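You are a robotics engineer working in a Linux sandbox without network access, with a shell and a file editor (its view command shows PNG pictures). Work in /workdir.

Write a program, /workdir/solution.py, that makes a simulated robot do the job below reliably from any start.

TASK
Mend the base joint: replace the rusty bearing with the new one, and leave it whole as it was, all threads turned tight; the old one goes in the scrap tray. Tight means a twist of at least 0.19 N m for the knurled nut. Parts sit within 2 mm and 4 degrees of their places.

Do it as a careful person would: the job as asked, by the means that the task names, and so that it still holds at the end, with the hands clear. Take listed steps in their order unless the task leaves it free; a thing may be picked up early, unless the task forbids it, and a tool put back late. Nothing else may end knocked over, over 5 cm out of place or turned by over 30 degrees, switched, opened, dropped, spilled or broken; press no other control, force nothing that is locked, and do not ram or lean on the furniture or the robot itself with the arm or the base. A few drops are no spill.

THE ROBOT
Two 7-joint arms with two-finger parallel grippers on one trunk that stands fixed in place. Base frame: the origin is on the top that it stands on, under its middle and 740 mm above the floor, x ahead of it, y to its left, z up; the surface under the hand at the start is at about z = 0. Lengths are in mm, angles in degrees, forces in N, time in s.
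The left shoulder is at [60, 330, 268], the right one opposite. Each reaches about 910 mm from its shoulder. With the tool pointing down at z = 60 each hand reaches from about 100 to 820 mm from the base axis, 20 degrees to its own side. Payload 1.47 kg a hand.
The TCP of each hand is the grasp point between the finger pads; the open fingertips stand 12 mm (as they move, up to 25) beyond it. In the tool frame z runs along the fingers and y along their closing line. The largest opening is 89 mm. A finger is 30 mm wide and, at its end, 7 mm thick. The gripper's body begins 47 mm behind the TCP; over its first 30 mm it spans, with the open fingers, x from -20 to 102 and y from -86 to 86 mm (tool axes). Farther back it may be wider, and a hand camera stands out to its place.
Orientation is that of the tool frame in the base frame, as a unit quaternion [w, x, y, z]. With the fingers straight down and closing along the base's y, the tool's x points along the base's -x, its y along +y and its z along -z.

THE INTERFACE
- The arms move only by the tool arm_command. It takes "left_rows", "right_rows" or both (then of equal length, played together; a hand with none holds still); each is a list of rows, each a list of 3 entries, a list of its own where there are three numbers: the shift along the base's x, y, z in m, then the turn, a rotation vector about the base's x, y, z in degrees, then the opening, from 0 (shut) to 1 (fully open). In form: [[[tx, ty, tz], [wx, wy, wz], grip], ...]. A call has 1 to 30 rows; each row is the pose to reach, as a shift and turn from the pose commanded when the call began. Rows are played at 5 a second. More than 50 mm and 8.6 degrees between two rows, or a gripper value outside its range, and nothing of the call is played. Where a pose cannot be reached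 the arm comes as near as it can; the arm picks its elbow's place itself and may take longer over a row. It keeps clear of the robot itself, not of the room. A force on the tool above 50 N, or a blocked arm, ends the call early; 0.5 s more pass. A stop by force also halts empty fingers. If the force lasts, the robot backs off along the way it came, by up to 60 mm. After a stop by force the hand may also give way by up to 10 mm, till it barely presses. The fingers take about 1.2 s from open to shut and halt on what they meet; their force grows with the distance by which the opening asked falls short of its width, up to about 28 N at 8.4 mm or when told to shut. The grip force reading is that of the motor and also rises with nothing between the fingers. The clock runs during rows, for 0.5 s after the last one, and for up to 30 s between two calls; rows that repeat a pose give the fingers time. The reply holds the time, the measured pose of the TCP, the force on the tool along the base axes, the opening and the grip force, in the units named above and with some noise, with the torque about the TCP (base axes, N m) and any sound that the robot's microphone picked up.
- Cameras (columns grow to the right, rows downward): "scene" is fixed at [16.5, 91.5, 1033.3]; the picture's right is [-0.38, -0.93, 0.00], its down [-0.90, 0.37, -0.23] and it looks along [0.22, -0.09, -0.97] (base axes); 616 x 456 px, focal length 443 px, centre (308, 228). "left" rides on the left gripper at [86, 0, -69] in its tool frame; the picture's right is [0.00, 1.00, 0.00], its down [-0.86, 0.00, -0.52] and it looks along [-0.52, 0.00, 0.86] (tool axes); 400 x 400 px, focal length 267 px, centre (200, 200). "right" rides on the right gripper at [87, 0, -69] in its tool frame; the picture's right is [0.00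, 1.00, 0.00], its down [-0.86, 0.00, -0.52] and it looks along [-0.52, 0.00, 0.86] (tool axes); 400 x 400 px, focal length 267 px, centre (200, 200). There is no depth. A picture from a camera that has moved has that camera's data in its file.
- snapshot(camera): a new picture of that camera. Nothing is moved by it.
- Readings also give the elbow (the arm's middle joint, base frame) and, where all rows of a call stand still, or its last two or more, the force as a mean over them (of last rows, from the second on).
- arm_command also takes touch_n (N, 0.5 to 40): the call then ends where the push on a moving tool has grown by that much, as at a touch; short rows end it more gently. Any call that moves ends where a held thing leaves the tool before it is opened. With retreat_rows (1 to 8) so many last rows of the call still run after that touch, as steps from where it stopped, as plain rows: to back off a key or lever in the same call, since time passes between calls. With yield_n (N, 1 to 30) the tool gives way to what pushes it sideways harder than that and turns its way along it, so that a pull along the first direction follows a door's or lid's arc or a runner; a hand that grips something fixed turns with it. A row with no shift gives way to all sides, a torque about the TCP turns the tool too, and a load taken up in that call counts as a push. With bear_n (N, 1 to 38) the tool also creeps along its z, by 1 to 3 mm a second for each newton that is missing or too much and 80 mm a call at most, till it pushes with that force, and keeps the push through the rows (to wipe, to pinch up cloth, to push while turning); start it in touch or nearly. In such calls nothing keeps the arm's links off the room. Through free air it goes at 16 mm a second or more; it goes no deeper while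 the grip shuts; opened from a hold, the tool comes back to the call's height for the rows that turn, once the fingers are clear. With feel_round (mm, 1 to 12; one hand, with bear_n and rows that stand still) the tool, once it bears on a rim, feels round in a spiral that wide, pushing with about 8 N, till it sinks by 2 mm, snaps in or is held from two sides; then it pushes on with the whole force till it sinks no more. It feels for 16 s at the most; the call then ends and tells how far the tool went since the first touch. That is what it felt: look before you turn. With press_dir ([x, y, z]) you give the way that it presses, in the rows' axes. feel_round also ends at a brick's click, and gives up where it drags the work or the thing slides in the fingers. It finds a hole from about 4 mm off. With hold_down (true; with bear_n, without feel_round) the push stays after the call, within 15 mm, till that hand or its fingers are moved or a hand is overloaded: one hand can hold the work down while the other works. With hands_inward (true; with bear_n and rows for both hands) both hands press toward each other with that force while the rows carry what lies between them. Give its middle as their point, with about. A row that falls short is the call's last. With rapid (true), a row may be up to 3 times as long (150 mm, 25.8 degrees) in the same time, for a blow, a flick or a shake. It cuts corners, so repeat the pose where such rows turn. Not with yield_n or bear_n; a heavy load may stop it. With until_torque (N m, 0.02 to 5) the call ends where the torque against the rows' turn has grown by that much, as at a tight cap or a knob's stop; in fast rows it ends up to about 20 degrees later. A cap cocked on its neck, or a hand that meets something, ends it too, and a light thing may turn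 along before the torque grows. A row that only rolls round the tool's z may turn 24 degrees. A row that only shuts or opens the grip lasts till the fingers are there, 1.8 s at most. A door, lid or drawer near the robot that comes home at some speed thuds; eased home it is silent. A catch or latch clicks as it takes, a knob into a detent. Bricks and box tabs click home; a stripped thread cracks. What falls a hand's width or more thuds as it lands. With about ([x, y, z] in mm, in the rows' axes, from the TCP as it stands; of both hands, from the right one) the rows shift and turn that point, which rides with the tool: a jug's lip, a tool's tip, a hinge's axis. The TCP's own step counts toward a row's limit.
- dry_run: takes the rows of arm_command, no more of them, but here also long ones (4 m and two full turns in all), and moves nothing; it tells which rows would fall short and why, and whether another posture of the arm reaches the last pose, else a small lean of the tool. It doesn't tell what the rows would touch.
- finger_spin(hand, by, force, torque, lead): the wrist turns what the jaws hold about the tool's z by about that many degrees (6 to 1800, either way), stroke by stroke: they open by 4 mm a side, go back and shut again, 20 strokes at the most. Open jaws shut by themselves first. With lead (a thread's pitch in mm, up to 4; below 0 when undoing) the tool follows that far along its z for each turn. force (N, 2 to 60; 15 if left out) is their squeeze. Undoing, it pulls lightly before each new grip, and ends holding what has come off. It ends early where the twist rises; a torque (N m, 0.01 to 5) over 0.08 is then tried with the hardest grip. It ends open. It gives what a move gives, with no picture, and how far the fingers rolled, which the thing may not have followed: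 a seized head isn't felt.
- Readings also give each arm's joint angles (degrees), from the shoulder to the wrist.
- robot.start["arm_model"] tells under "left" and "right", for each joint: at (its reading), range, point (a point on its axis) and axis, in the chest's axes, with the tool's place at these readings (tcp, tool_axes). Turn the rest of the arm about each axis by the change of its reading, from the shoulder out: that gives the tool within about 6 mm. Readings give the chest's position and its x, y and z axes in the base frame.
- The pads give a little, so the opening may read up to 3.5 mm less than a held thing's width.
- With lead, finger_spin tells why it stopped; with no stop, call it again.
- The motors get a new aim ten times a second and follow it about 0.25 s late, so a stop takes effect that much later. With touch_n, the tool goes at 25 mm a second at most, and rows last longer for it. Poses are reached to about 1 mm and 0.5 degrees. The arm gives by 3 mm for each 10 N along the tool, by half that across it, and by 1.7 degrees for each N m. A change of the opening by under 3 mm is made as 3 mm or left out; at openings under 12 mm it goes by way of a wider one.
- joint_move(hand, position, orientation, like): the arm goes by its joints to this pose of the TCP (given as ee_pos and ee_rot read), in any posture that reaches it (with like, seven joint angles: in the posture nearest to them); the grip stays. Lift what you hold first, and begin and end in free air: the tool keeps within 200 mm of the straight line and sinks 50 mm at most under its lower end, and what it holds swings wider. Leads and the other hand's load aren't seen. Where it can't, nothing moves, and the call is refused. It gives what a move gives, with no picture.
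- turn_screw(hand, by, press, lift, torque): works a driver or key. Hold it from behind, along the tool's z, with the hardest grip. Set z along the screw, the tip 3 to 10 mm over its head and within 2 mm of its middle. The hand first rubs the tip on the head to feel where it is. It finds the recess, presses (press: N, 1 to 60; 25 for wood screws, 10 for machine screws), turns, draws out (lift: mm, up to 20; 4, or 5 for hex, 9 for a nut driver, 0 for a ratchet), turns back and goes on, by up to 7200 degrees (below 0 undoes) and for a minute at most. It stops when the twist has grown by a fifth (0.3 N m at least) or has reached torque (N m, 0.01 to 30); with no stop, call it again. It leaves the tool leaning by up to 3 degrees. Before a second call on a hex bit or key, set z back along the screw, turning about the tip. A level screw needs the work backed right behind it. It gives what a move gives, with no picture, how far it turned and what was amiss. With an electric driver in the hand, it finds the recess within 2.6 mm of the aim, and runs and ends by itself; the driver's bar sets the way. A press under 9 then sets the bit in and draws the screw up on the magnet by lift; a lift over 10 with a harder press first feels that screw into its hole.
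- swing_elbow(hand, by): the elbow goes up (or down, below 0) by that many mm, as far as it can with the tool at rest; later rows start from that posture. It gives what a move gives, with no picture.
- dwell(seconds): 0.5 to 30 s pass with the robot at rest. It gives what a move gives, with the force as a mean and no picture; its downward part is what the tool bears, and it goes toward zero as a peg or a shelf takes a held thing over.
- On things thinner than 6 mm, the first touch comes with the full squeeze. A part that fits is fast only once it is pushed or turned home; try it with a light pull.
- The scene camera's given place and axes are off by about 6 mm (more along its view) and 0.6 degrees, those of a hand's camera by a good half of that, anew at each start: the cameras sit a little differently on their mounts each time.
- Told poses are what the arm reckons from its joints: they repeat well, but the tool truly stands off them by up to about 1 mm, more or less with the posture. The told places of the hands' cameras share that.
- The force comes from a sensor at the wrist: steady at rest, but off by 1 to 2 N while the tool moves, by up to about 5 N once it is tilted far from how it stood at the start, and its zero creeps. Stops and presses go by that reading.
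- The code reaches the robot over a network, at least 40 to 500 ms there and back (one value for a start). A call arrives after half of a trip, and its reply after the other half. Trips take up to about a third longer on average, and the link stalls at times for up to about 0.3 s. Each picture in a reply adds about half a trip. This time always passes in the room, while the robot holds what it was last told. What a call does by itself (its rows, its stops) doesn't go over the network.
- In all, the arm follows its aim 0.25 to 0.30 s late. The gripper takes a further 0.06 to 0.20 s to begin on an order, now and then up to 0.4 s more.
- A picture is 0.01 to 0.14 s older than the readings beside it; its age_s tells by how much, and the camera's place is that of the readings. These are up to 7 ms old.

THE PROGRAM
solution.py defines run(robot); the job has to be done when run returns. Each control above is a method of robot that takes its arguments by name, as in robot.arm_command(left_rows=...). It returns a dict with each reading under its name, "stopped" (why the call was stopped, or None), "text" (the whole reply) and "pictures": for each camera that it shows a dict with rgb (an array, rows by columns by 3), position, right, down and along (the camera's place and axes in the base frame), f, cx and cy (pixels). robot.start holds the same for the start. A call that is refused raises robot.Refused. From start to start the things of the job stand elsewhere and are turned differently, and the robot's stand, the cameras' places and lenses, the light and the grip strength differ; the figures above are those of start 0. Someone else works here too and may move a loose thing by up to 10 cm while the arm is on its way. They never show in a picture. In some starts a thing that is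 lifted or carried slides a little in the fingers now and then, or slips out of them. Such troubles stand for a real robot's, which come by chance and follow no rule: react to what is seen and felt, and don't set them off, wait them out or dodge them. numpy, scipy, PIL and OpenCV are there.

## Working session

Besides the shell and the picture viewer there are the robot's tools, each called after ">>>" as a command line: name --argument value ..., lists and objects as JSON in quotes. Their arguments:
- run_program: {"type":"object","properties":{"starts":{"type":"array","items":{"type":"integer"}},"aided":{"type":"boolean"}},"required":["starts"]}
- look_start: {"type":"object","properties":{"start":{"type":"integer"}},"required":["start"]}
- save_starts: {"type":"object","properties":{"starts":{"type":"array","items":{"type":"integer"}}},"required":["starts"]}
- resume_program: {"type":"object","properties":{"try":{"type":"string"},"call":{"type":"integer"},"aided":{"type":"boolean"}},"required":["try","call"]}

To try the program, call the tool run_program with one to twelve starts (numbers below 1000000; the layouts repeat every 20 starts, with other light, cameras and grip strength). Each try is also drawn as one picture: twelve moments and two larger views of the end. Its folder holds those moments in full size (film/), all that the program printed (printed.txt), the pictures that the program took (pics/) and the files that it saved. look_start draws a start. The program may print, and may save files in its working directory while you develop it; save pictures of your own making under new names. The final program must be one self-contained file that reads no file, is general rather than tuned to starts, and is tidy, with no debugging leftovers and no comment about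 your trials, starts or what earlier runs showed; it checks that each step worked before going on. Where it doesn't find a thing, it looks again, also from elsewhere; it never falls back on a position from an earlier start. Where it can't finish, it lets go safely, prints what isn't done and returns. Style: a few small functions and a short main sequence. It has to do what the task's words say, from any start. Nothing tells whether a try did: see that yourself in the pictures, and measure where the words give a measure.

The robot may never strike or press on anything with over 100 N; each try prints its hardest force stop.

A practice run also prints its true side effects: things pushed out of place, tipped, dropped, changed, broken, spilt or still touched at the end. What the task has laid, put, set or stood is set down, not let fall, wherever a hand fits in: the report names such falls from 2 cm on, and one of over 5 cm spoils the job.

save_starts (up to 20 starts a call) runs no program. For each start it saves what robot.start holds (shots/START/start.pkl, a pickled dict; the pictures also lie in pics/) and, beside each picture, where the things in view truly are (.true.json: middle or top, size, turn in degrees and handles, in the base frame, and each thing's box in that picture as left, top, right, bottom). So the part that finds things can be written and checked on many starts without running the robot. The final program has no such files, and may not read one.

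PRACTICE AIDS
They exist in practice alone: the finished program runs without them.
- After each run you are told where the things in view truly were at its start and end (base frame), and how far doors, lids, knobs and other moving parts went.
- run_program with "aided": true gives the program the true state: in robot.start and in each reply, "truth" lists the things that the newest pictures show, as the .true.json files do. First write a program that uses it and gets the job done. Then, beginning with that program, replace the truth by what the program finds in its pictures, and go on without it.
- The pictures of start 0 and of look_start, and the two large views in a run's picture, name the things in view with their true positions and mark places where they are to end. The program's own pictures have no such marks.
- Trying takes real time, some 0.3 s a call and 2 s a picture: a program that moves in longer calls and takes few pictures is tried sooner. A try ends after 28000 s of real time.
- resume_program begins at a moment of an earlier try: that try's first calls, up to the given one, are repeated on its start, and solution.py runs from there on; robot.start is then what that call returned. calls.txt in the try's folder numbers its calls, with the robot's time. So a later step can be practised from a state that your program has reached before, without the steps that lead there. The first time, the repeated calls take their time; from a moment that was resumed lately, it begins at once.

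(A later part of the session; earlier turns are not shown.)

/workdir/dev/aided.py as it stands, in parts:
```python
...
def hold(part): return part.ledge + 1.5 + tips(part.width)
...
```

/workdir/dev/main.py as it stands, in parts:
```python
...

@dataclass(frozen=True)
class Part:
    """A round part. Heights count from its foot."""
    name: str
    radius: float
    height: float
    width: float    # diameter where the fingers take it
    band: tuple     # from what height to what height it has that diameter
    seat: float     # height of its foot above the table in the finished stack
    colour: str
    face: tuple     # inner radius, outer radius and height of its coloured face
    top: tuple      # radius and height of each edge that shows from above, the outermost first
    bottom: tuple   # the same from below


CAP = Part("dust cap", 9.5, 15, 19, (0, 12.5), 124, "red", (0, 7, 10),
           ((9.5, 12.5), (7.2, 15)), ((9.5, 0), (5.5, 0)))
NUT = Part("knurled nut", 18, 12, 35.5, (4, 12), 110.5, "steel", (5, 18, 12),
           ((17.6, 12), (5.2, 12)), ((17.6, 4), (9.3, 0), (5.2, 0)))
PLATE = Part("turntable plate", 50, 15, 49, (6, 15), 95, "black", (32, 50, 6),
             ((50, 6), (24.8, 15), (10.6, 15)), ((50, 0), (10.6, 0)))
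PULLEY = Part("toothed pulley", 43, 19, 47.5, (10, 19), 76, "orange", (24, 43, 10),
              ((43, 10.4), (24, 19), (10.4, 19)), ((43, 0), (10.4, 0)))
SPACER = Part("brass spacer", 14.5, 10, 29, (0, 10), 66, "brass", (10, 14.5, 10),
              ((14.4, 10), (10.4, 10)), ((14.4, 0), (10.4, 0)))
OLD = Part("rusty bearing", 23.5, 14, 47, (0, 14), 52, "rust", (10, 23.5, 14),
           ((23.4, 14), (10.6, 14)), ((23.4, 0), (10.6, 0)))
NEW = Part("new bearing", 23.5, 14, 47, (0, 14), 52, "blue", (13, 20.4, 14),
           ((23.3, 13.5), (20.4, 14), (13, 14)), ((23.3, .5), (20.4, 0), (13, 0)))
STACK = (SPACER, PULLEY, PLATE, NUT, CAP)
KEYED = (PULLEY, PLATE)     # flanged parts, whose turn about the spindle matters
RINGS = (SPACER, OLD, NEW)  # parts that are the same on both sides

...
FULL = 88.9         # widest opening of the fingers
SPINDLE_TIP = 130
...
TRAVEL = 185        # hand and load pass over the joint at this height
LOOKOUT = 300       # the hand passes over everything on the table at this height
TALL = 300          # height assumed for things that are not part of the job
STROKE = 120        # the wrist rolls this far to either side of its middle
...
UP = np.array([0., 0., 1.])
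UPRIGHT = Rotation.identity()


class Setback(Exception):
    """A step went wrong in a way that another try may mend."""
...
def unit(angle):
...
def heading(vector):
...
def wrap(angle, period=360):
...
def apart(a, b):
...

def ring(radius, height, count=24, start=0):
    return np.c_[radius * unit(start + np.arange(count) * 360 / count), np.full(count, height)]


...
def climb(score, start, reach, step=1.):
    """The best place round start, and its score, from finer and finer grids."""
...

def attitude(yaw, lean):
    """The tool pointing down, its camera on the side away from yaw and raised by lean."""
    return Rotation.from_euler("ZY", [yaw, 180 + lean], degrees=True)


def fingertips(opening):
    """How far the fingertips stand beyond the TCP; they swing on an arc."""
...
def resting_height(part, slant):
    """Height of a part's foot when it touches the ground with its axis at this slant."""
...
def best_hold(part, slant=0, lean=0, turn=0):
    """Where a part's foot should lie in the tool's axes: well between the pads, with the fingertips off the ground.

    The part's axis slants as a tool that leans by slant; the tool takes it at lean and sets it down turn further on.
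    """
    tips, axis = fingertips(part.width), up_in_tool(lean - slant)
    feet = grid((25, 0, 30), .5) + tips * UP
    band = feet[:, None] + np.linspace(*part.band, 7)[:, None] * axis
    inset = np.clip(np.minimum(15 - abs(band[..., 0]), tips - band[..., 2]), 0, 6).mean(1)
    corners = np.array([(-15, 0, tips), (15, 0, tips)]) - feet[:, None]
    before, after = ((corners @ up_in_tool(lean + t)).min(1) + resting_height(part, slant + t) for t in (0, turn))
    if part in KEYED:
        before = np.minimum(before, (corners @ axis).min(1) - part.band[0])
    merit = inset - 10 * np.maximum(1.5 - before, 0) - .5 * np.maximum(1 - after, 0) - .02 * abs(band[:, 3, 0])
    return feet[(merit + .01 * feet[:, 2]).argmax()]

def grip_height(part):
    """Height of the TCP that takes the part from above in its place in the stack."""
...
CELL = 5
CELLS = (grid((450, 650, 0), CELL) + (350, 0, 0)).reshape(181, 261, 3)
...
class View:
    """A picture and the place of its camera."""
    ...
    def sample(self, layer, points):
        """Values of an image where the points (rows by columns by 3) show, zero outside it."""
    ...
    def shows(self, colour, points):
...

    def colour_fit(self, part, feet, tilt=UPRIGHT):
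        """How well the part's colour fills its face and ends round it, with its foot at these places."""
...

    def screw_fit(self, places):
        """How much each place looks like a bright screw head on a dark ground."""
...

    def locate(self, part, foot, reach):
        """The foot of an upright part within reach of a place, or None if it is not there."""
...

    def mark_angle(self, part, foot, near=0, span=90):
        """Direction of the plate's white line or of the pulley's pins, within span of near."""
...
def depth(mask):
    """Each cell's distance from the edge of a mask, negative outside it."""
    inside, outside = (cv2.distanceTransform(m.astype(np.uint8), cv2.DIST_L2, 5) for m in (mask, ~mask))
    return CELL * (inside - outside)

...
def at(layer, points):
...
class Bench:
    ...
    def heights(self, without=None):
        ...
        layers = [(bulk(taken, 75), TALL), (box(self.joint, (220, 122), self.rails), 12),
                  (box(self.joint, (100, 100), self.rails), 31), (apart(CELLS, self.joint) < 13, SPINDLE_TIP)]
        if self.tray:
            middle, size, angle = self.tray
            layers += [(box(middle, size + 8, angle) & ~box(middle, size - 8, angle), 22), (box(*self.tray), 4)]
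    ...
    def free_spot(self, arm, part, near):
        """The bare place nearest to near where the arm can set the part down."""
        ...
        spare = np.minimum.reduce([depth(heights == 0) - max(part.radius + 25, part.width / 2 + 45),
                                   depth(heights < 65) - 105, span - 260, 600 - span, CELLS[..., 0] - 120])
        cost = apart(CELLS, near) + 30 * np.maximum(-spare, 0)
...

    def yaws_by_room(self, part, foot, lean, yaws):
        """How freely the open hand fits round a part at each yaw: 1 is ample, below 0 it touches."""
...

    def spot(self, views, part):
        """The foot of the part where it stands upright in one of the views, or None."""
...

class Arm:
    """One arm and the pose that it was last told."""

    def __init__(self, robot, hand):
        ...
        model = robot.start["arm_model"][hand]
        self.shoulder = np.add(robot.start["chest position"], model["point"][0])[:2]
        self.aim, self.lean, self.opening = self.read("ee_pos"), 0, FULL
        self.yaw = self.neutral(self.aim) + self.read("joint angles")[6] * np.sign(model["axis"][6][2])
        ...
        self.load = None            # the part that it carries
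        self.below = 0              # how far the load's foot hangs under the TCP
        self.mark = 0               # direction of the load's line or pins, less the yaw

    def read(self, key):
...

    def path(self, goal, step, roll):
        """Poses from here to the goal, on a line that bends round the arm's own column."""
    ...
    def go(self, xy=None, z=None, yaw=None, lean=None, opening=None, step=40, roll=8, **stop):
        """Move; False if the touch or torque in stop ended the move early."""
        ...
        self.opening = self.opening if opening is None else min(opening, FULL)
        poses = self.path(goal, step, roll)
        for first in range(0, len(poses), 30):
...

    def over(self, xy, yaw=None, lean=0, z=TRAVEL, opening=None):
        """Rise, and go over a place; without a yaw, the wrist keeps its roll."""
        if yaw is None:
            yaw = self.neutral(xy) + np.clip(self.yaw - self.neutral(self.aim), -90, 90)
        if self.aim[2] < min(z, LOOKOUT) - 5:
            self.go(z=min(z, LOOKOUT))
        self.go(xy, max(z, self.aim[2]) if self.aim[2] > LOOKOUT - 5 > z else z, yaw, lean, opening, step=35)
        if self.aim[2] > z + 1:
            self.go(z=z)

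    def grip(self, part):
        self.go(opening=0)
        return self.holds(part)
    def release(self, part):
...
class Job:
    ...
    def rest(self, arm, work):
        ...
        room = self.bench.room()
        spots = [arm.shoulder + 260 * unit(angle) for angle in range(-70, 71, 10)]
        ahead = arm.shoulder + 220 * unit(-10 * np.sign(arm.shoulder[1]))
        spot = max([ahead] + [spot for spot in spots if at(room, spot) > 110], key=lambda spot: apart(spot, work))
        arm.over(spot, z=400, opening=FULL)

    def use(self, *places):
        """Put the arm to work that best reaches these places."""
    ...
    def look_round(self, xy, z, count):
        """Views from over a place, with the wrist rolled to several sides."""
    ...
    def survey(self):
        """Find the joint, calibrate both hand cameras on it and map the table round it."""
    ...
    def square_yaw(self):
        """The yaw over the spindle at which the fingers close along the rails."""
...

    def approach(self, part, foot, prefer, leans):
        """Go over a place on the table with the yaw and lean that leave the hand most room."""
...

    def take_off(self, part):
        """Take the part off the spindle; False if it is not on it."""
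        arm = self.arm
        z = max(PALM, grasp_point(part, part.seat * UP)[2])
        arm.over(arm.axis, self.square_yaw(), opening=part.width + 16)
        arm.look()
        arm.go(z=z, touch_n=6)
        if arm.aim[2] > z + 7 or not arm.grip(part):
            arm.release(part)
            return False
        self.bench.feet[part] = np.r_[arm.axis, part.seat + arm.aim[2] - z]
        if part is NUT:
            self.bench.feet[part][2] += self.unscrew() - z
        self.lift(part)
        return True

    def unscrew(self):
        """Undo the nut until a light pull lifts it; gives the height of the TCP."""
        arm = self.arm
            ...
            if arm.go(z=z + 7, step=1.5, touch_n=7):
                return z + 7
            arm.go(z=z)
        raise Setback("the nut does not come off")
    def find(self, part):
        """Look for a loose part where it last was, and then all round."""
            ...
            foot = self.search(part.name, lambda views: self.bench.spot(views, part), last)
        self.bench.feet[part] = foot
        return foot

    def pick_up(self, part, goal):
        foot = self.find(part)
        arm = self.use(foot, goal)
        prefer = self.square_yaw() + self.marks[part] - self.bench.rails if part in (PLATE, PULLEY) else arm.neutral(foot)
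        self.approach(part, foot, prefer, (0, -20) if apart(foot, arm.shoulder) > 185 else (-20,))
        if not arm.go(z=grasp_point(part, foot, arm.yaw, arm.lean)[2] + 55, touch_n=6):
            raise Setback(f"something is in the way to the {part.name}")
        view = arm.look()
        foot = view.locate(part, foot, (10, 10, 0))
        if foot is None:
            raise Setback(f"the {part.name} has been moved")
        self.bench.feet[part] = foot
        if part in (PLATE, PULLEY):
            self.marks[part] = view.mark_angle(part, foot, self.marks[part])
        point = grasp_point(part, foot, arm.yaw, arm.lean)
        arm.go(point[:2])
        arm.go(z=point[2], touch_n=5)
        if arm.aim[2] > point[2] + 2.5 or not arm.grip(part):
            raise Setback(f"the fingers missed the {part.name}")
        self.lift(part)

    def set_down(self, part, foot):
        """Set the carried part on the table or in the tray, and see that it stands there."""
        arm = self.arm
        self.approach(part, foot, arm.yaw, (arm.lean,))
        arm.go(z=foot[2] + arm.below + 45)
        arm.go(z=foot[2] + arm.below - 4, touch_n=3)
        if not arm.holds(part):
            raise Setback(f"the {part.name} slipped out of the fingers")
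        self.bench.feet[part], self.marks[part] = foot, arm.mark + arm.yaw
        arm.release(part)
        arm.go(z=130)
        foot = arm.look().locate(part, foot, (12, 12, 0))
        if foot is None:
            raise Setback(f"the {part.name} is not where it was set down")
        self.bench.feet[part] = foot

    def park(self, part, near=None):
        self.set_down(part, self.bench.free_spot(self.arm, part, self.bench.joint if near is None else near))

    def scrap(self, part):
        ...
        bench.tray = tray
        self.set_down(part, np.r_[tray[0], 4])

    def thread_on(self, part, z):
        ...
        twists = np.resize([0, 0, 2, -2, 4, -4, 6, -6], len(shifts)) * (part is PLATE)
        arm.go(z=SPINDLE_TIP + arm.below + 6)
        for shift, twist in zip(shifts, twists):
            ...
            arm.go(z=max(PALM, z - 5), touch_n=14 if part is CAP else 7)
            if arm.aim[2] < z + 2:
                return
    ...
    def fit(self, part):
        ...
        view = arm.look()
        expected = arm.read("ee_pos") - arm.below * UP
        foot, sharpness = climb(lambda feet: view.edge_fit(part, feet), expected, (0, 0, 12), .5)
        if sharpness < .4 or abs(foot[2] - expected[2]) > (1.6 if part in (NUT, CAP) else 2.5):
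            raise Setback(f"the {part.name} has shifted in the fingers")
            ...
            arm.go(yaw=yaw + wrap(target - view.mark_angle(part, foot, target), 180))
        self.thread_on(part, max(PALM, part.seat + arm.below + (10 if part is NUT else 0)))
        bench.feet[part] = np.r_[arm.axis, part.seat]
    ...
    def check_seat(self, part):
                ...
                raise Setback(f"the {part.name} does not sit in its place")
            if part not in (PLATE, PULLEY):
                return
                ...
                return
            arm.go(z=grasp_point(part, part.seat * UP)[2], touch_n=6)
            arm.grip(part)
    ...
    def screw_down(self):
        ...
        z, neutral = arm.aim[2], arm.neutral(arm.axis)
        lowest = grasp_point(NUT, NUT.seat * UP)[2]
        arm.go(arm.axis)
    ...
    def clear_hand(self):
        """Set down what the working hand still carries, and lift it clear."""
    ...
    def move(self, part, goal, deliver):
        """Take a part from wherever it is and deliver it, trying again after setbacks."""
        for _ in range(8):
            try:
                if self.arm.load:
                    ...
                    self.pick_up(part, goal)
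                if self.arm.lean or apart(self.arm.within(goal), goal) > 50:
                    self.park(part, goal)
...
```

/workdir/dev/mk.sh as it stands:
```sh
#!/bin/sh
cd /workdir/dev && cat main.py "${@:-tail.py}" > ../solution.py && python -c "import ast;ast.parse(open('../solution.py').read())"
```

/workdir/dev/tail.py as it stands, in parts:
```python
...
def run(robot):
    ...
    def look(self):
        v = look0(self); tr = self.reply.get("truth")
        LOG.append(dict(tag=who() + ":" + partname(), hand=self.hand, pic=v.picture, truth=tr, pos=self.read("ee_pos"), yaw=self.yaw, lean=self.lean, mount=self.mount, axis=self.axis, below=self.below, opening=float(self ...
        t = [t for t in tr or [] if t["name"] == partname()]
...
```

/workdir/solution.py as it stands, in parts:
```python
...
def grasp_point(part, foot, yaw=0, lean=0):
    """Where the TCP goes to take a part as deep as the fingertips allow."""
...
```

```bash
cd /workdir/dev && cat > edit1.py <<'E'
s=open('main.py').read()
def rep(a,b,n=1):
    global s
    assert s.count(a)==n,(s.count(a),a)
    s=s.replace(a,b)
def block(start,end,new):
    global s
    i=s.index(start); j=s.index(end,i)
    s=s[:i]+new+s[j:]
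E
cat > e.py <<'E'
exec(open('edit1.py').read())
rep("UPRIGHT = Rotation.identity()\n","SHOULDERS = np.array([(60., 330.), (60., -330.)])\n")
block("    def colour_fit(","    def screw_fit(",'''    def colour_fit(self, part, feet):
        """How well the part's colour fills its face and ends round it, with its foot at these places."""
        inner, outer, height = part.face
        face = np.vstack([ring(inner + share * (outer - inner), height, 12) for share in (.25, .75)])
        beyond = ring(outer + (10 if part is CAP else 5), height)
        inside, outside = (self.shows(part.colour, feet[:, None] + points).mean(1) for points in (face, beyond))
        return inside * (1 - outside)

    def edge_fit(self, part, feet, axis=UP, gap=.8):
        """How much the picture changes across the part's edges, with its foot at these places."""
        points, across = edges(part, axis, normalised(feet.mean(0) + axis * part.height / 2 - self.origin))
        inside, outside = (self.sample(self.rgb, feet[:, None] + points + d * normalised(across)) for d in (-gap, gap))
        change = np.linalg.norm(inside - outside, axis=-1) * (inside.any(-1) & outside.any(-1))
        return np.average(change / (change + 25), 1, np.linalg.norm(across, axis=1))

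''')
rep('''def ring(radius''','''def normalised(vectors):
    return vectors / (np.linalg.norm(vectors, axis=-1, keepdims=True) + 1e-9)


def ring(radius''')
rep('''def attitude(''','''def edges(part, axis, sight):
    """Points on the edges of a part that show along sight, from its foot, and the way across the edge at each."""
    flank = normalised(np.cross(axis, sight))
    radial = unit(np.arange(0, 360, 7.5)) @ np.array([flank, np.cross(axis, flank)])
    heights = np.linspace(part.bottom[0][1], part.top[0][1], 6)[:, None]
    points = [heights * axis + side * part.top[0][0] * flank for side in (-1, 1)]
    ways = [np.tile(axis, (12, 1))]
    for rims, facing in ((part.top, axis @ sight < 0), (part.bottom, axis @ sight > 0)):
        for radius, height in rims if facing else rims[:1]:
            shown = radial[facing | (radial @ sight < 0)]
            points.append(radius * shown + height * axis)
            ways.append(np.cross(axis, shown))
    return np.vstack(points), np.cross(np.vstack(ways), sight)


def attitude(''')
block("    def locate(","    def mark_angle(",'''    def locate(self, part, foot, reach, axis=UP):
        """The foot of a part within reach of a place, or None if it is not there."""
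        foot, sharpness = climb(lambda feet: self.edge_fit(part, feet, axis), foot, reach)
        return foot if sharpness > .35 and (axis[2] < .9 or self.colour_fit(part, foot[None])[0] > .3) else None

''')
rep("    return CELL * (inside - outside)","    return CELL * np.clip(inside - outside, -200, 200)")
rep('''(apart(CELLS, self.joint) < 13, SPINDLE_TIP)]
''','''(apart(CELLS, self.joint) < 13, SPINDLE_TIP)]
        layers += [(apart(CELLS, column) < 70, TALL) for column in (*SHOULDERS, (0, 0))]
''')
rep('''depth(heights < 65) - 105, span - 260, 600 - span, CELLS[..., 0] - 120])''','''depth(heights < 65) - 105, span - 260, 560 - span, CELLS[..., 0] - 150,
                                   apart(CELLS, arm.shoulder * (1, -1)) - 280])''')
block("    def yaws_by_room(","    def spot(",'''    def crowding(self, part, foot, ways):
        """For each way to bring the open hand to a part's place: 0 if it has ample room, about 1 where it touches."""
        side, tips, heights = part.width / 2 + 12, fingertips(part.width), self.heights(part)
        outline = [(x, s * side, tips, 12) for x in (-15, 0, 15) for s in (-1, 1)]
        outline += [(x, s * y, -47, 30) for x, y in ((0, side + 45), (60, 20), (102, 20)) for s in (-1, 1)]
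        outline = np.array(outline + [(-45, 0, -80, 30), (-45, 0, -150, 30), (0, 0, -250, 100)])
        points = np.array([foot + attitude(way.yaw, way.lean).apply(outline[:, :3] - way.hold) for way in ways])
        room = np.full(points.shape[:2], np.inf)
        for level in np.unique(heights[heights > 0]):
            room = np.where(points[..., 2] < level, np.minimum(room, at(depth(heights < level), points)), room)
        return (np.maximum(1 - room / outline[:, 3], 0) ** 2).sum(1)

''')
rep('''class Arm:
''','''@dataclass
class Way:
    """A way to hold a part at its place."""
    yaw: float
    lean: float
    hold: np.ndarray    # the part's foot in the tool's axes
    slant: float = 0    # the part's axis slants as a tool with this lean
    turn: float = 0     # the change of lean that is to bring the part upright, or nearer to it
    cost: float = 0

    def tcp(self, foot):
        return foot - attitude(self.yaw, self.lean).apply(self.hold)


def ways_to_take(part, axis, neutral, prefer):
    """Ways to close the fingers on a diameter of a part. Those that leave it more upright cost less."""
    if abs(axis[2]) == 1:
        choices = [(neutral + roll, slant) for roll in range(-STROKE, STROKE + 1, 15)
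                   for slant in ((0,) if axis[2] > 0 else (180, -180))]
    else:
        tilt = round(np.degrees(np.arccos(axis[2])))
        choices = [(neutral + wrap(heading(side * axis) - neutral), side * tilt) for side in (1, -1)]
    for yaw, slant in choices:
        most = 62 if abs(slant) > 135 else 45
        for lean in {-20, 0, 20, most, int(np.clip(slant, -20, most))}:
            turn = int(np.clip(lean - slant, -20, most)) - lean
            cost = abs(slant + turn) / 60 + .3 * (lean != 0) + abs(lean - slant) / 500 * (abs(slant) < 45)
            yield Way(yaw, lean, best_hold(part, slant, lean, turn), slant, turn, cost + abs(yaw - prefer) / 1000)


class Arm:
''')
rep('''        self.shoulder = np.add(robot.start["chest position"], model["point"][0])[:2]
''','''        self.shoulder = SHOULDERS[int(hand == "right")]
''')
rep('''        self.below = 0              # how far the load's foot hangs under the TCP
''','''        self.way = None             # how it took that part
''')
block("    def path(","    def go(",'''    def path(self, start, goal, step, roll):
        """Poses from start to goal, on a line that bends round the arm's own column."""
        line = np.linspace(start, goal, 100)
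        span = apart(line, self.shoulder)
        line[:, :2] = self.shoulder + (line[:, :2] - self.shoulder) * np.maximum(
            1, min(span[0], span[-1], 250) / span)[:, None]
        moves = np.diff(line, axis=0)
        rows = np.r_[0, np.cumsum(np.maximum(np.linalg.norm(moves[:, :3], axis=1) / step,
                                             np.linalg.norm(moves[:, 3:], axis=1) / roll) + 1e-9)]
        marks = np.linspace(0, rows[-1], max(1, int(np.ceil(rows[-1] - 1e-3))) + 1)[1:]
        return np.array([np.interp(marks, rows, column) for column in line.T]).T

    def can_reach(self, point, yaw, lean):
        start, above = np.r_[self.aim, self.yaw, self.lean], np.r_[point[:2], TRAVEL, yaw, lean]
        poses = np.vstack([self.path(start, above, 150, 45), np.r_[point, yaw, lean]])
        return "every row" in self.robot.dry_run(**{f"{self.hand}_rows": self.rows(poses)})["text"]

''')
rep("poses = self.path(goal, step, roll)","poses = self.path(np.r_[self.aim, self.yaw, self.lean], goal, step, roll)")
block("    def over(","    def grip(",'''    def over(self, xy, yaw=None, lean=0, z=TRAVEL, opening=None):
        """Rise, and go over a place; without a yaw, the wrist keeps its roll. A strong lean is made on the spot."""
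        if yaw is None:
            yaw = self.neutral(xy) + np.clip(self.yaw - self.neutral(self.aim), -90, 90)
        level = max(z, min(self.aim[2], LOOKOUT))
        if self.aim[2] < min(z, LOOKOUT) - 5 or self.lean > 20:
            self.go(z=min(level, LOOKOUT), lean=min(self.lean, 20))
        self.go(xy, level, yaw, min(lean, 20), opening, step=35)
        if level > z + 1 or lean > 20:
            self.go(z=z, lean=lean)

''')
rep('''[arm.shoulder + 260 * unit(angle) for''','''[arm.shoulder + 230 * unit(angle) for''')
rep('''ahead = arm.shoulder + 220 * unit(-10 * np.sign(arm.shoulder[1]))''','''ahead = arm.shoulder + (230, 0)''')
rep("arm.over(spot, z=400, opening=FULL)","arm.over(spot, arm.neutral(spot), z=RESTING, opening=FULL)")
rep("TALL = 300 ","RESTING = 600       # the idle hand waits at this height, clear of the other arm\nTALL = 300 ")
block("    def approach(","    def take_off(",'''    def approach(self, part, foot, ways):
        """Go over a place on the table in the best of these ways that the arm can reach."""
        arm = self.arm
        costs = 2 * self.bench.crowding(part, foot, ways) + [way.cost for way in ways]
        for way in (ways[k] for k in costs.argsort()):
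            if arm.can_reach(way.tcp(foot), way.yaw, way.lean):
                arm.over(way.tcp(foot), way.yaw, way.lean, opening=None if arm.load else part.width + 18)
                return way
        raise Setback(f"the {arm.hand} hand cannot reach the place of the {part.name}")

    def lift(self, part, way):
        """Raise the gripped part, unless something holds it back."""
        arm = self.arm
        arm.load, arm.way, arm.mark = part, way, self.marks.get(part, 0) - arm.yaw
        if not arm.go(z=max(arm.aim[2], self.bench.feet[part][2] + 40), touch_n=15):
            arm.release(part)
            raise Setback(f"the {part.name} is stuck")

''')
block("    def take_off(","    def unscrew(",'''    def take_off(self, part):
        """Take the part off the spindle; False if it is not on it."""
        arm = self.arm
        arm.over(arm.axis, self.square_yaw(), opening=part.width + 16)
        arm.look()
        arm.go(z=grip_height(part), touch_n=6)
        if arm.aim[2] > grip_height(part) + 7 or not arm.grip(part):
            arm.release(part)
            return False
        if part is NUT:
            self.unscrew()
        self.lift(part, Way(arm.yaw, 0, (grip_height(part) - part.seat) * UP), TRAVEL)
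        return True

''')
rep('''    def lift(self, part, way):
        """Raise the gripped part, unless something holds it back."""''','''    def lift(self, part, way, z):
        """Raise the gripped part till the TCP is at z, unless something holds it back."""''')
rep("arm.go(z=max(arm.aim[2], self.bench.feet[part][2] + 40), touch_n=15)","arm.go(z=z, touch_n=15)")
rep('''a light pull lifts it; gives the height of the TCP."""''','''a light pull lifts it."""''')
rep("                return z + 7\n","                return\n")
rep('''        self.bench.feet[part] = foot
        return foot

    def pick_up''','''        self.bench.feet[part] = foot
        return foot, UP

    def pick_up''')
block("    def pick_up(","    def park(",'''    def pick_up(self, part, goal):
        foot, axis = self.find(part)
        arm = self.use(foot, goal)
        neutral = arm.neutral(foot)
        prefer = neutral + wrap(self.marks[part] + 90 - neutral, 180) if part in KEYED else neutral
        way = self.approach(part, foot, list(ways_to_take(part, axis, neutral, prefer)))
        if not arm.go(z=way.tcp(foot)[2] + 55, touch_n=6):
            raise Setback(f"something is in the way to the {part.name}")
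        view = arm.look()
        foot = view.locate(part, foot, (10, 10, 0), axis)
        if foot is None:
            raise Setback(f"the {part.name} has been moved")
        self.bench.feet[part] = foot
        if part in KEYED:
            self.marks[part] = view.mark_angle(part, foot, self.marks[part])
        point = way.tcp(foot)
        arm.go(point)
        arm.go(z=point[2], touch_n=5)
        if arm.aim[2] > point[2] + 3 or not arm.grip(part):
            raise Setback(f"the fingers missed the {part.name}")
        way.hold = attitude(way.yaw, way.lean).inv().apply(foot - np.r_[point[:2], arm.aim[2]])
        self.lift(part, way, point[2] + 20)

    def set_down(self, part, place):
        """Set the carried part on the table or in the tray, as upright as the hand can; gives a view of it."""
        arm, took = self.arm, self.arm.way
        rolls = np.arange(-STROKE, STROKE + 1, 15) + arm.neutral(place)
        foot = place + UP * resting_height(part, took.slant + took.turn)
        way = self.approach(part, foot, [Way(yaw, took.lean + took.turn, took.hold, cost=abs(yaw - arm.yaw) / 1000)
                                         for yaw in rolls])
        arm.go(z=way.tcp(foot)[2] + 30)
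        arm.go(z=way.tcp(foot)[2] - 4, touch_n=3)
        self.bench.feet[part], self.marks[part] = place, arm.mark + arm.yaw
        arm.release(part)
        arm.over(place, arm.yaw, z=130)
        view = arm.look()
        foot = view.locate(part, place, (12, 12, 0))
        if foot is None or abs(took.slant + took.turn) > 45:
            raise Setback(f"the {part.name} does not stand upright where it was set down")
        self.bench.feet[part] = foot
        return view

''')
rep('''        self.set_down(part, np.r_[tray[0], 4])
''','''        view = self.set_down(part, np.r_[tray[0], 4])
        if view.shows("red", bench.feet[part] + ring(part.radius + 8, 0)[None]).mean() < .6:
            raise Setback(f"the {part.name} is not in the tray")
''')
rep("SPINDLE_TIP + arm.below + 6","SPINDLE_TIP + arm.way.hold[2] + 6")
rep("if arm.aim[2] < z + 2:","if arm.aim[2] < z + (3.5 if part is NUT else 2.5):")
rep('''        expected = arm.read("ee_pos") - arm.below * UP''','''        below = arm.way.hold[2]
        expected = arm.read("ee_pos") - below * UP''')
rep("if sharpness < .4 or abs(foot[2] - expected[2]) > (1.6 if part in (NUT, CAP) else 2.5):","if sharpness < .3 or abs(foot[2] - expected[2]) > 2.8:")
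rep("part.seat + arm.below + (10","part.seat + below + (10")
rep("if part in (PLATE, PULLEY):","if part in KEYED:")
rep("if part not in (PLATE, PULLEY):","if part not in KEYED:")
rep("arm.go(z=grasp_point(part, part.seat * UP)[2], touch_n=6)","arm.go(z=grip_height(part), touch_n=6)")
rep("lowest = grasp_point(NUT, NUT.seat * UP)[2]","lowest = grip_height(NUT)")
rep("if self.arm.lean or apart(","if self.arm.way.lean or self.arm.way.slant or apart(")
rep("for _ in range(8):\n            try:","for _ in range(12):\n            try:")
open('main.py','w').write(s)
E
python e.py; sed -i 's/below=self.below/below=self.way.hold[2] if self.way else 0/' tail.py
cat > t_poses.py <<'E'


_r = run
def run(robot):
    import sys, pickle, traceback
    np.set_printoptions(precision=1, suppress=True, linewidth=200)
    real = sys.stdout; sys.stdout = open("out.txt", "w", buffering=1); LOG = []
    job = Job(robot); rng = np.random.default_rng(int(robot.start["left_ee_pos"][0] * 10))
    TR = {}
    look0 = Arm.look
    def look(self):
        v = look0(self)
        for t in self.reply.get("truth") or []: TR[t["name"]] = t
        self.last = dict(hand=self.hand, pic=v.picture, truth=self.reply.get("truth"), mount=self.mount); v.rec = self.last
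        return v
    Arm.look = look
    def record(part, axis, tag):
        arm = job.arm
        TR.pop(part.name, None)
        views = job.look_round(job.bench.feet[part][:2] + rng.normal(0, 40, 2), LOOKOUT, 4)
        t = TR.get(part.name)
        if t is None: print("lost", part.name); return None
        views += job.look_round(np.array(t["centre"][:2]) + rng.normal(0, 4, 2), 220, 3)
        t = TR[part.name]
        tilt = t["tilt"]; az = heading(axis)
        ax = UP * np.sign(90 - tilt) if tilt < 2 or tilt > 178 else np.r_[np.sin(np.radians(tilt)) * unit(az), np.cos(np.radians(tilt))]
        LOG.append(dict(part=part.name, tag=tag, views=[v.rec for v in views], truth=t, axis=ax, bench=pickle.dumps(dict(bare=job.bench.bare, joint=job.bench.joint, rails=job.bench.rails, tray=job.bench.tray, feet={p.name: f for p, f in job.bench.feet.items()}))))
        print(f"#{len(LOG) - 1}", tag, part.name, t["centre"], "tilt", tilt, "az", round(az), "t", arm.reply["time"])
        foot = np.array(t["centre"]) - ax * part.height / 2
        job.bench.feet[part] = foot
        return foot, ax
    def put(part, place, turn=None):
        arm = job.arm
        if turn is not None: arm.way.turn = turn
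        try: job.set_down(part, place)
        except Setback as e: print("   ", e)
        sl = arm.way.slant + arm.way.turn
        return np.r_[np.sin(np.radians(sl)) * unit(arm.yaw), np.cos(np.radians(sl))]
    def take(part, pose, force=None):
        job.find = lambda part: pose
        global ways_to_take
        w0 = ways_to_take
        if force: ways_to_take = lambda part, axis, neutral, prefer: [Way(neutral + r, force[0], best_hold(part, 0, *force), 0, force[1], rng.random() * .2) for r in range(-120, 121, 15)]
        loc = View.locate
        View.locate = lambda self, part, foot, reach, axis=UP: (LOG[-1].setdefault("near", []).append(self.rec) if LOG else 0) or foot
        try: job.pick_up(part, job.bench.joint)
        finally: ways_to_take = w0; View.locate = loc; del job.find
        w = job.arm.way
        print("    took", round(w.yaw - job.arm.neutral(pose[0])), w.lean, w.slant, w.turn, w.hold, job.arm.read("opening"))
    def cycle(part):
        bench = job.bench
        spot = lambda: bench.free_spot(job.arm, part, bench.joint + rng.normal(0, 120, 2))
        pose = (bench.feet[part], UP)
        if part in (CAP, NUT):
            take(part, pose, (-20, 82)); pose = record(part, put(part, spot()), "edge")
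            if abs(pose[1][2]) < .5:
                job.find = None; del job.find
                take(part, (pose[0] + pose[1] * part.height, -pose[1]) if part is CAP else pose) if part is CAP else None
                if part is NUT:
                    global ways_to_take
                    w0 = ways_to_take
                    ways_to_take = lambda part, axis, neutral, prefer: [Way(neutral + wrap(heading(s * axis) - neutral), l, best_hold(part, s * 90, l, t), s * 90, t) for s, l, t in ((1, -20, 65), (-1, 45, -65))]
                    try: take(part, pose)
                    finally: ways_to_take = w0
                pose = record(part, put(part, spot()), "flip")
        elif part not in KEYED:
            take(part, pose, (-20, 82)); pose = record(part, put(part, spot()), "edge")
        for _ in range(4):
            if pose[1][2] > .99 or part in RINGS and pose[1][2] < -.99: break
            take(part, pose); pose = record(part, put(part, spot()), "right")
        pose = (np.r_[pose[0][:2], 0], UP)
        take(part, pose)
        side = bench.rails + rng.choice([-90, 90]); side = side if unit(side)[0] < 0 else side + 180
        place = np.r_[bench.joint + unit(side) * (59 + part.radius * .5) + unit(bench.rails) * rng.choice([-85, 85]), 6]
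        put(part, place); pose = record(part, np.r_[unit(side), 0], "lean")
        if pose[1][2] > .5:
            take(part, pose); pose = record(part, put(part, spot()), "right")
    try:
        job.survey()
        joint = job.bench.joint
        for part in (CAP, NUT, PLATE, PULLEY, SPACER, OLD, NEW):
            if part is not NEW: job.move(part, joint, job.park)
            else: job.move(part, joint, job.park)
            try: cycle(part)
            except Exception as e:
                print("FAIL", part.name, repr(e)); 
                if not isinstance(e, Setback): traceback.print_exc(file=sys.stdout)
                try: job.clear_hand()
                except Setback as e: print("FAIL2", e)
    except Exception: traceback.print_exc(file=sys.stdout)
    finally:
        pickle.dump(LOG, open("poses.pkl", "wb")); sys.stdout.close(); sys.stdout = real
        print("".join(l for l in open("out.txt") if l.startswith(("Try", "FAIL", "Trace")))[-600:])
E
./mk.sh t_poses.py; python -m pyflakes main.py 2>/dev/null | head
```

```text
(no output)
```

>>> run_program --starts '[3,5,11,15]' --aided true

```text
start 3: the program ran to its end; ended at 1269 s after 908 calls; force stops 0; side effects: none; picture: runs/021_start3/film.png
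truly, at the start (base frame, mm): new bearing middle [365.0, 213.0, 7.0], turned -77.0 degrees; toothed pulley middle [360.0, 30.0, 88.0], turned -90.0 degrees; turntable plate middle [360.0, 30.0, 103.0], turned -90.0 degrees; knurled nut middle [360.0, 30.0, 117.0], turned -90.0 degrees; dust cap middle [360.0, 30.0, 132.0], turned -90.0 degrees; joint scrap top [388.0, -241.0, 4.0], turned -90.0 degrees; base joint leaflet middle [606.0, 135.0, 133.0], turned -95.0 degrees; scrap tray middle [388.0, -241.0, 11.0], turned -90.0 degrees
truly, at the end (base frame, mm): new bearing middle [260.0, -136.0, 7.0], turned -27.0 degrees; brass spacer middle [431.0, 299.0, 5.0], turned -109.0 degrees; toothed pulley middle [185.0, -20.0, 12.0], turned -84.0 degrees; turntable plate middle [320.0, 305.0, 8.0], turned -92.0 degrees; knurled nut middle [249.0, 2.0, 6.0], turned -84.0 degrees; dust cap middle [258.0, -53.0, 8.0], turned 42.0 degrees; rusty bearing middle [159.0, 90.0, 7.0], turned -177.0 degrees; joint scrap top [388.0, -241.0, 4.0], turned -90.0 degrees; scrap tray middle [388.0, -241.0, 11.0], turned -90.0 degrees
FAIL knurled nut Setback('the knurled nut slipped out of the fingers')
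FAIL rusty bearing Setback('the left arm did not get there: out of reach')

start 5: the program ran to its end; ended at 1454 s after 1030 calls; force stops 0; side effects: none; picture: runs/021_start5/film.png
truly, at the start (base frame, mm): new bearing middle [191.0, 129.0, 7.0], turned -148.0 degrees; turntable plate middle [360.0, 30.0, 103.0], turned -90.0 degrees; knurled nut middle [360.0, 30.0, 117.0], turned -90.0 degrees; dust cap middle [360.0, 30.0, 132.0], turned -90.0 degrees; joint scrap top [388.0, -162.0, 4.0], turned -95.0 degrees; scrap tray middle [388.0, -162.0, 11.0], turned -95.0 degrees; base joint leaflet middle [656.0, -47.0, 133.0], turned -90.0 degrees
truly, at the end (base frame, mm): new bearing middle [451.0, 300.0, 11.0], turned 115.0 degrees; brass spacer middle [322.0, 326.0, 5.0], turned 22.0 degrees; toothed pulley middle [230.0, 44.0, 12.0], turned -45.0 degrees; turntable plate middle [395.0, 288.0, 8.0], turned -99.0 degrees; knurled nut middle [291.0, -167.0, 6.0], turned -105.0 degrees; dust cap middle [215.0, -36.0, 8.0], turned -98.0 degrees; rusty bearing middle [480.0, 213.0, 7.0], turned -63.0 degrees; joint scrap top [388.0, -162.0, 4.0], turned -95.0 degrees; grease carton middle [665.0, 520.0, 40.0], turned -94.0 degrees; base joint leaflet middle [656.0, -47.0, 133.0], turned -90.0 degrees
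FAIL knurled nut Setback('the knurled nut slipped out of the fingers')
FAIL turntable plate Setback('the fingers missed the turntable plate')

start 11: the program ran to its end; ended at 374 s after 254 calls; force stops 0; side effects: none; picture: runs/021_start11/film.png
truly, at the start (base frame, mm): new bearing middle [350.0, 187.0, 7.0], turned 57.0 degrees; turntable plate middle [260.0, 30.0, 103.0], turned -90.0 degrees; knurled nut middle [260.0, 30.0, 117.0], turned -90.0 degrees; dust cap middle [260.0, 30.0, 132.0], turned -90.0 degrees; joint scrap top [220.0, -196.0, 4.0], turned -97.0 degrees; base joint leaflet middle [537.0, -94.0, 133.0], turned -82.0 degrees; scrap tray middle [220.0, -196.0, 11.0], turned -97.0 degrees
truly, at the end (base frame, mm): new bearing middle [350.0, 187.0, 7.0], turned 57.0 degrees; toothed pulley middle [260.0, 30.0, 88.0], turned -90.0 degrees; turntable plate middle [260.0, 30.0, 103.0], turned -90.0 degrees; knurled nut middle [427.0, 215.0, 18.0], turned 88.0 degrees; dust cap middle [385.0, -152.0, 10.0], turned -105.0 degrees; rusty bearing middle [260.0, 30.0, 59.0], turned -90.0 degrees; joint scrap top [219.0, -195.0, 4.0], turned -96.0 degrees; base joint leaflet middle [537.0, -94.0, 133.0], turned -82.0 degrees; scrap tray middle [219.0, -195.0, 11.0], turned -96.0 degrees
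get there: out of reach.
Trying again: the left arm did not get there: out of reach.
Trying again: the left arm did not get there: out of reach.
Trying again: the left arm did not get there: out of reach.
Trying again: the left arm did not get there: out of reach.
Trying again: the left arm did not get there: out of reach.
Trying again: the left arm did not get there: out of reach.
Trying again: the left arm did not get there: out of reach.
Trying again: the left arm did not get there: out of reach.
Trying again: the left arm did not get there: out of reach.
Traceback (most recent call last):

start 15: the program ran to its end; ended at 1051 s after 689 calls; force stops 0; side effects: none; picture: runs/021_start15/film.png
truly, at the start (base frame, mm): new bearing middle [545.0, 346.0, 7.0], turned -128.0 degrees; turntable plate middle [382.0, 155.0, 103.0], turned -135.0 degrees; knurled nut middle [382.0, 155.0, 117.0], turned -135.0 degrees; dust cap middle [382.0, 155.0, 132.0], turned -135.0 degrees; joint scrap top [261.0, -23.0, 4.0], turned -160.0 degrees; base joint leaflet middle [491.0, -104.0, 133.0], turned -133.0 degrees; scrap tray middle [261.0, -23.0, 11.0], turned -160.0 degrees
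truly, at the end (base frame, mm): 
ype' object is not subscriptable")
Traceback (most recent call last):
FAIL turntable plate TypeError("'NoneType' object is not subscriptable")
Traceback (most recent call last):
FAIL toothed pulley TypeError("'NoneType' object is not subscriptable")
Traceback (most recent call last):
FAIL brass spacer TypeError("'NoneType' object is not subscriptable")
Traceback (most recent call last):
FAIL rusty bearing TypeError("'NoneType' object is not subscriptable")
Traceback (most recent call last):
FAIL new bearing TypeError("'NoneType' object is not subscriptable")
Traceback (most recent call last):
```

```bash
cd /workdir/runs; for k in 3 5; do echo == $k; cut -c1-150 021_start$k/out.txt | grep -v "does not stand" | head -75; done
```

```text
== 3
    took 105 -20 0 82 [-1.5 -0.  33. ] 18.7
#0 edge dust cap [260.0, -118.0, 10.0] tilt 90 az 114 t 139.7
    took 0 0 -90 45 [-12.5   0.   19. ] 18.7
#1 flip dust cap [227.0, 122.0, 8.0] tilt 180 az -112 t 188.8
    took -30 -20 -180 82 [-6.5  0.  18.5] 18.7
#2 right dust cap [254.0, -137.0, 10.0] tilt 90 az -82 t 239.1
    took -14 0 -90 45 [-12.5   0.   19. ] 18.7
#3 right dust cap [425.0, 275.0, 8.0] tilt 0 az -84 t 288.7
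    took -60 0 0 0 [ 0.   0.  26.5] 18.7
#4 lean dust cap [258.0, -53.0, 8.0] tilt 180 az 180 t 335.5
    took 15 -20 0 82 [ 6.   0.  29.3] 35.9
    the left arm did not get there: out of reach
FAIL knurled nut Setback('the knurled nut slipped out of the fingers')
    took 75 0 0 0 [ 0.   0.  30.3] 49.9
#5 lean turntable plate [275.0, 117.0, 17.0] tilt 11 az 180 t 552.8
    took 44 0 11 -11 [11.  -0.  31.3] 49.9
#6 right turntable plate [320.0, 305.0, 8.0] tilt 0 az 180 t 599.3
    took 75 0 0 0 [ 0.  -0.  34.5] 48.1
#7 lean toothed pulley [280.0, 116.0, 21.0] tilt 13 az 180 t 666.7
    took 44 0 13 -13 [12.   0.  35.5] 48.1
#8 right toothed pulley [185.0, -20.0, 12.0] tilt 0 az -180 t 711.3
    took 75 -20 0 82 [ 3.   0.  30.7] 28.9
#9 edge brass spacer [261.0, -119.0, 15.0] tilt 90 az 84 t 785.3
    took -30 45 90 -65 [ 2.  -0.  23.7] 28.9
#10 right brass spacer [285.0, 200.0, 5.0] tilt 0 az 90 t 832.4
    took 0 0 0 0 [ 0.   0.  26.2] 28.9
#11 lean brass spacer [293.0, -56.0, 10.0] tilt 24 az 180 t 880.9
    took 58 20 24 -24 [ 0.5  0.  26.7] 28.1
#12 right brass spacer [431.0, 299.0, 5.0] tilt 0 az -180 t 927.3
    took 60 -20 0 82 [11.5  0.  26.1] 46.8
#13 edge rusty bearing [249.0, -128.0, 24.0] tilt 90 az 113 t 1003.8
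    took 1 45 90 -65 [ 5.5 -0.  17.1] 46.3
FAIL rusty bearing Setback('the left arm did not get there: out of reach')
    took -120 -20 0 82 [11.5  0.  26.1] 46.8
#14 edge new bearing [419.0, 215.0, 24.0] tilt 90 az 101 t 1127.1
    took -60 45 90 -65 [ 7.  -0.  17.1] 46.3
#15 right new bearing [440.0, 391.0, 7.0] tilt 0 az 98 t 1174.2
    took 15 0 0 0 [ 0.   0.  24.6] 46.3
#16 lean new bearing [289.0, 116.0, 12.0] tilt 14 az 180 t 1223.0
    took 43 0 14 -14 [11.  -0.  25.1] 46.8
#17 right new bearing [260.0, -136.0, 7.0] tilt 0 az -180 t 1268.4
== 5
    took 0 -20 0 82 [-1.5 -0.  33. ] 18.8
#0 edge dust cap [343.0, 296.0, 10.0] tilt 90 az 112 t 137.5
    took -62 -20 -90 65 [-9.5  0.  25.5] 18.8
#1 flip dust cap [259.0, -128.0, 8.0] tilt 180 az -67 t 189.3
    took 0 -20 -180 82 [-6.5 -0.  18.5] 18.4
#2 right dust cap [288.0, -136.0, 9.0] tilt 90 az -64 t 240.9
    took 0 -20 -90 65 [-9.5 -0.  25.5] 18.8
#3 right dust cap [386.0, 196.0, 8.0] tilt 0 az -68 t 293.1
    took 0 0 0 0 [ 0.   0.  26.5] 18.8
#4 lean dust cap [289.0, 116.0, 8.0] tilt 0 az 180 t 340.0
    took 45 45 0 0 [-16.    0.   26.5] 18.8
#5 right dust cap [215.0, -36.0, 8.0] tilt 0 az -180 t 388.7
    took 0 -20 0 82 [ 6.   0.  29.3] 34.8
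#6 edge knurled nut [272.0, -129.0, 18.0] tilt 90 az 115 t 559.8
    took 0 -20 90 65 [ 0.5 -0.  15.3] 34.8
    the left arm did not get there: stopped in row 4 (left hand): the held thing left the tool; the commanded pose is now the measured one
FAIL knurled nut Setback('the knurled nut slipped out of the fingers')
FAIL turntable plate Setback('the fingers missed the turntable plate')
    took 90 0 0 0 [ 0.   0.  34.5] 48.0
#7 lean toothed pulley [278.0, -54.0, 21.0] tilt 13 az 180 t 689.3
    took 60 0 13 -13 [12.  -0.  35.5] 46.4
#8 right toothed pulley [230.0, 44.0, 12.0] tilt 0 az -180 t 733.6
    took -90 -20 0 82 [ 3.  -0.  30.7] 28.1
#9 edge brass spacer [213.0, -95.0, 15.0] tilt 90 az 64 t 809.5
    took -45 45 90 -65 [ 2.  -0.  23.7] 28.1
#10 right brass spacer [436.0, 301.0, 8.0] tilt 15 az 70 t 857.2
    took -105 0 15 -15 [10.5 -0.  25.4] 29.5
#11 right brass spacer [471.0, 185.0, 5.0] tilt 0 az 0 t 901.8
    took -45 0 0 0 [ 0.   0.  26.2] 28.8
#12 lean brass spacer [292.0, -54.0, 10.0] tilt 23 az 180 t 948.0
    took 59 45 23 -23 [-11.5  -0.   23.7] 28.8
#13 right brass spacer [322.0, 326.0, 5.0] tilt 0 az 180 t 998.9
    took 90 -20 0 82 [11.5  0.  26.1] 46.4
#14 edge rusty bearing [483.0, 199.0, 24.0] tilt 90 az -105 t 1081.5
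    took 91 45 90 -65 [ 5.5  0.  17.1] 46.0
#15 right rusty bearing [478.0, 212.0, 7.0] tilt 0 az -105 t 1128.4
    took 30 0 0 0 [ 0.   0.  24.6] 46.8
#16 lean rusty bearing [288.0, -54.0, 12.0] tilt 14 az 180 t 1175.7
    took 59 -20 14 0 [11.5  0.  20.1] 46.8
#17 right rusty bearing [480.0, 213.0, 7.0] tilt 0 az -150 t 1224.3
    took -90 -20 0 82 [11.5 -0.  26.1] 48.0
#18 edge new bearing [453.0, 317.0, 24.0] tilt 90 az 86 t 1304.0
    took -91 45 90 -65 [ 7.  -0.  17.1] 47.5
#19 right new bearing [154.0, -73.0, 7.0] tilt 0 az 88 t 1354.4
    took 0 0 0 0 [ 0.   0.  24.6] 46.8
#20 lean new bearing [290.0, -54.0, 13.0] tilt 14 az 180 t 1401.8
    took 59 0 14 -14 [11.   0.  25.1] 46.8
#21 right new bearing [451.0, 300.0, 11.0] tilt 11 az 180 t 1453.4
```

```bash
cd /workdir/runs; for k in 11 15; do echo == $k; cut -c1-150 021_start$k/out.txt | grep -v "does not stand" | uniq | head -32; done
```

```text
== 11
    took -120 -20 0 82 [-1.5  0.  33. ] 18.9
#0 edge dust cap [325.0, -138.0, 9.0] tilt 90 az -174 t 139.7
FAIL dust cap Setback('the fingers missed the dust cap')
    took 15 -20 0 82 [ 6.  -0.  29.3] 34.8
FAIL knurled nut Setback('the left arm did not get there: out of reach')
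Trying again: the left arm did not get there: out of reach.
Traceback (most recent call last):
  File "solution.py", line 989, in run
    if part is not NEW: job.move(part, joint, job.park)
                        ~~~~~~~~^^^^^^^^^^^^^^^^^^^^^^^
  File "solution.py", line 890, in move
    raise Failure(f"the {part.name} could not be put in its place")
<run_path>.Failure: the turntable plate could not be put in its place
== 15
    took 0 -20 0 82 [-1.5 -0.  33. ] 18.7
#0 edge dust cap [215.0, 68.0, 9.0] tilt 90 az -118 t 146.6
    took 123 -20 -90 65 [-9.5  0.  25.5] 18.7
#1 flip dust cap [224.0, 78.0, 8.0] tilt 180 az 63 t 195.3
    took 0 -20 -180 82 [-6.5 -0.  18.5] 18.7
#2 right dust cap [560.0, 176.0, 10.0] tilt 90 az -62 t 251.8
    took -45 20 -90 25 [-11.  -0.  18.] 18.7
#3 right dust cap [329.0, 355.0, 8.0] tilt 180 az -63 t 303.6
    took 0 -20 -180 82 [-6.5 -0.  18.5] 18.3
#4 right dust cap [174.0, 59.0, 9.0] tilt 90 az 52 t 360.4
    took 120 -20 -90 65 [-9.5 -0.  25.5] 18.7
#5 right dust cap [210.0, 115.0, 8.0] tilt 0 az -10 t 412.3
    took 0 0 0 0 [ 0.   0.  26.5] 18.7
#6 lean dust cap [397.0, 279.0, 10.0] tilt 90 az 135 t 463.7
    took 105 -20 0 82 [ 6.  -0.  29.3] 35.9
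#7 edge knurled nut [453.0, 316.0, 18.0] tilt 90 az -151 t 644.6
    took 30 -20 90 65 [ 0.5  0.  15.3] 35.9
lost knurled nut
FAIL knurled nut TypeError("'NoneType' object is not subscriptable")
Traceback (most recent call last):
  File "solution.py", line 991, in run
    try: cycle(part)
         ~~~~~^^^^^^
  File "solution.py", line 976, in cycle
    if pose[1][2] > .99 or part in RINGS and pose[1][2] < -.99: break
       ~~~~^^^
TypeError: 'NoneType' object is not subscriptable
    took -15 0 0 0 [ 0.   0.  30.3] 49.9
lost turntable plate
FAIL turntable plate TypeError("'NoneType' object is not subscriptable")
Traceback (most recent call last):
  File "solution.py", line 991, in run
```

```bash
cd /workdir/runs; python - <<'E'
import cv2,numpy as np,glob
ims=[]
for r,ks in (('021_start11',(8,9,10,11)),('021_start15',(7,8,9,11))):
    fs=sorted(glob.glob(r+'/film/*.png'))
    for k in ks:
        i=cv2.imread(fs[k]); i=cv2.resize(i,(400,296)); cv2.putText(i,r[4:]+' '+fs[k].split('/')[-1],(5,15),0,.5,(0,0,255),1); ims.append(i)
cv2.imwrite('/tmp/s.png',np.vstack([np.hstack(ims[:4]),np.hstack(ims[4:])]))
E
sed -n '205,232p' 021_start11/calls.txt | tr '\n' ';'; ls 021_start15/pics | wc -l;  ls 021_start3/pics | wc -l
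```

```text
205 323.5 s arm_command;206 324.3 s arm_command;207 325.9 s arm_command;208 327.5 s arm_command;209 328.7 s arm_command;210 329.5 s arm_command;211 330.8 s arm_command;212 331.6 s arm_command;213 332.8 s arm_command;214 333.6 s arm_command;215 334.9 s arm_command;216 335.7 s arm_command;217 336.9 s arm_command;218 337.7 s arm_command;219 338.5 s arm_command;220 339.3 s arm_command;221 340.5 s arm_command;222 341.3 s arm_command;223 342.6 s arm_command;224 343.4 s arm_command;225 344.6 s arm_command;226 345.4 s arm_command;227 346.7 s arm_command;228 347.5 s arm_command;229 348.5 s arm_command;230 349.2 s arm_command;231 350.6 s arm_command;232 351.4 s arm_command;284
400
```

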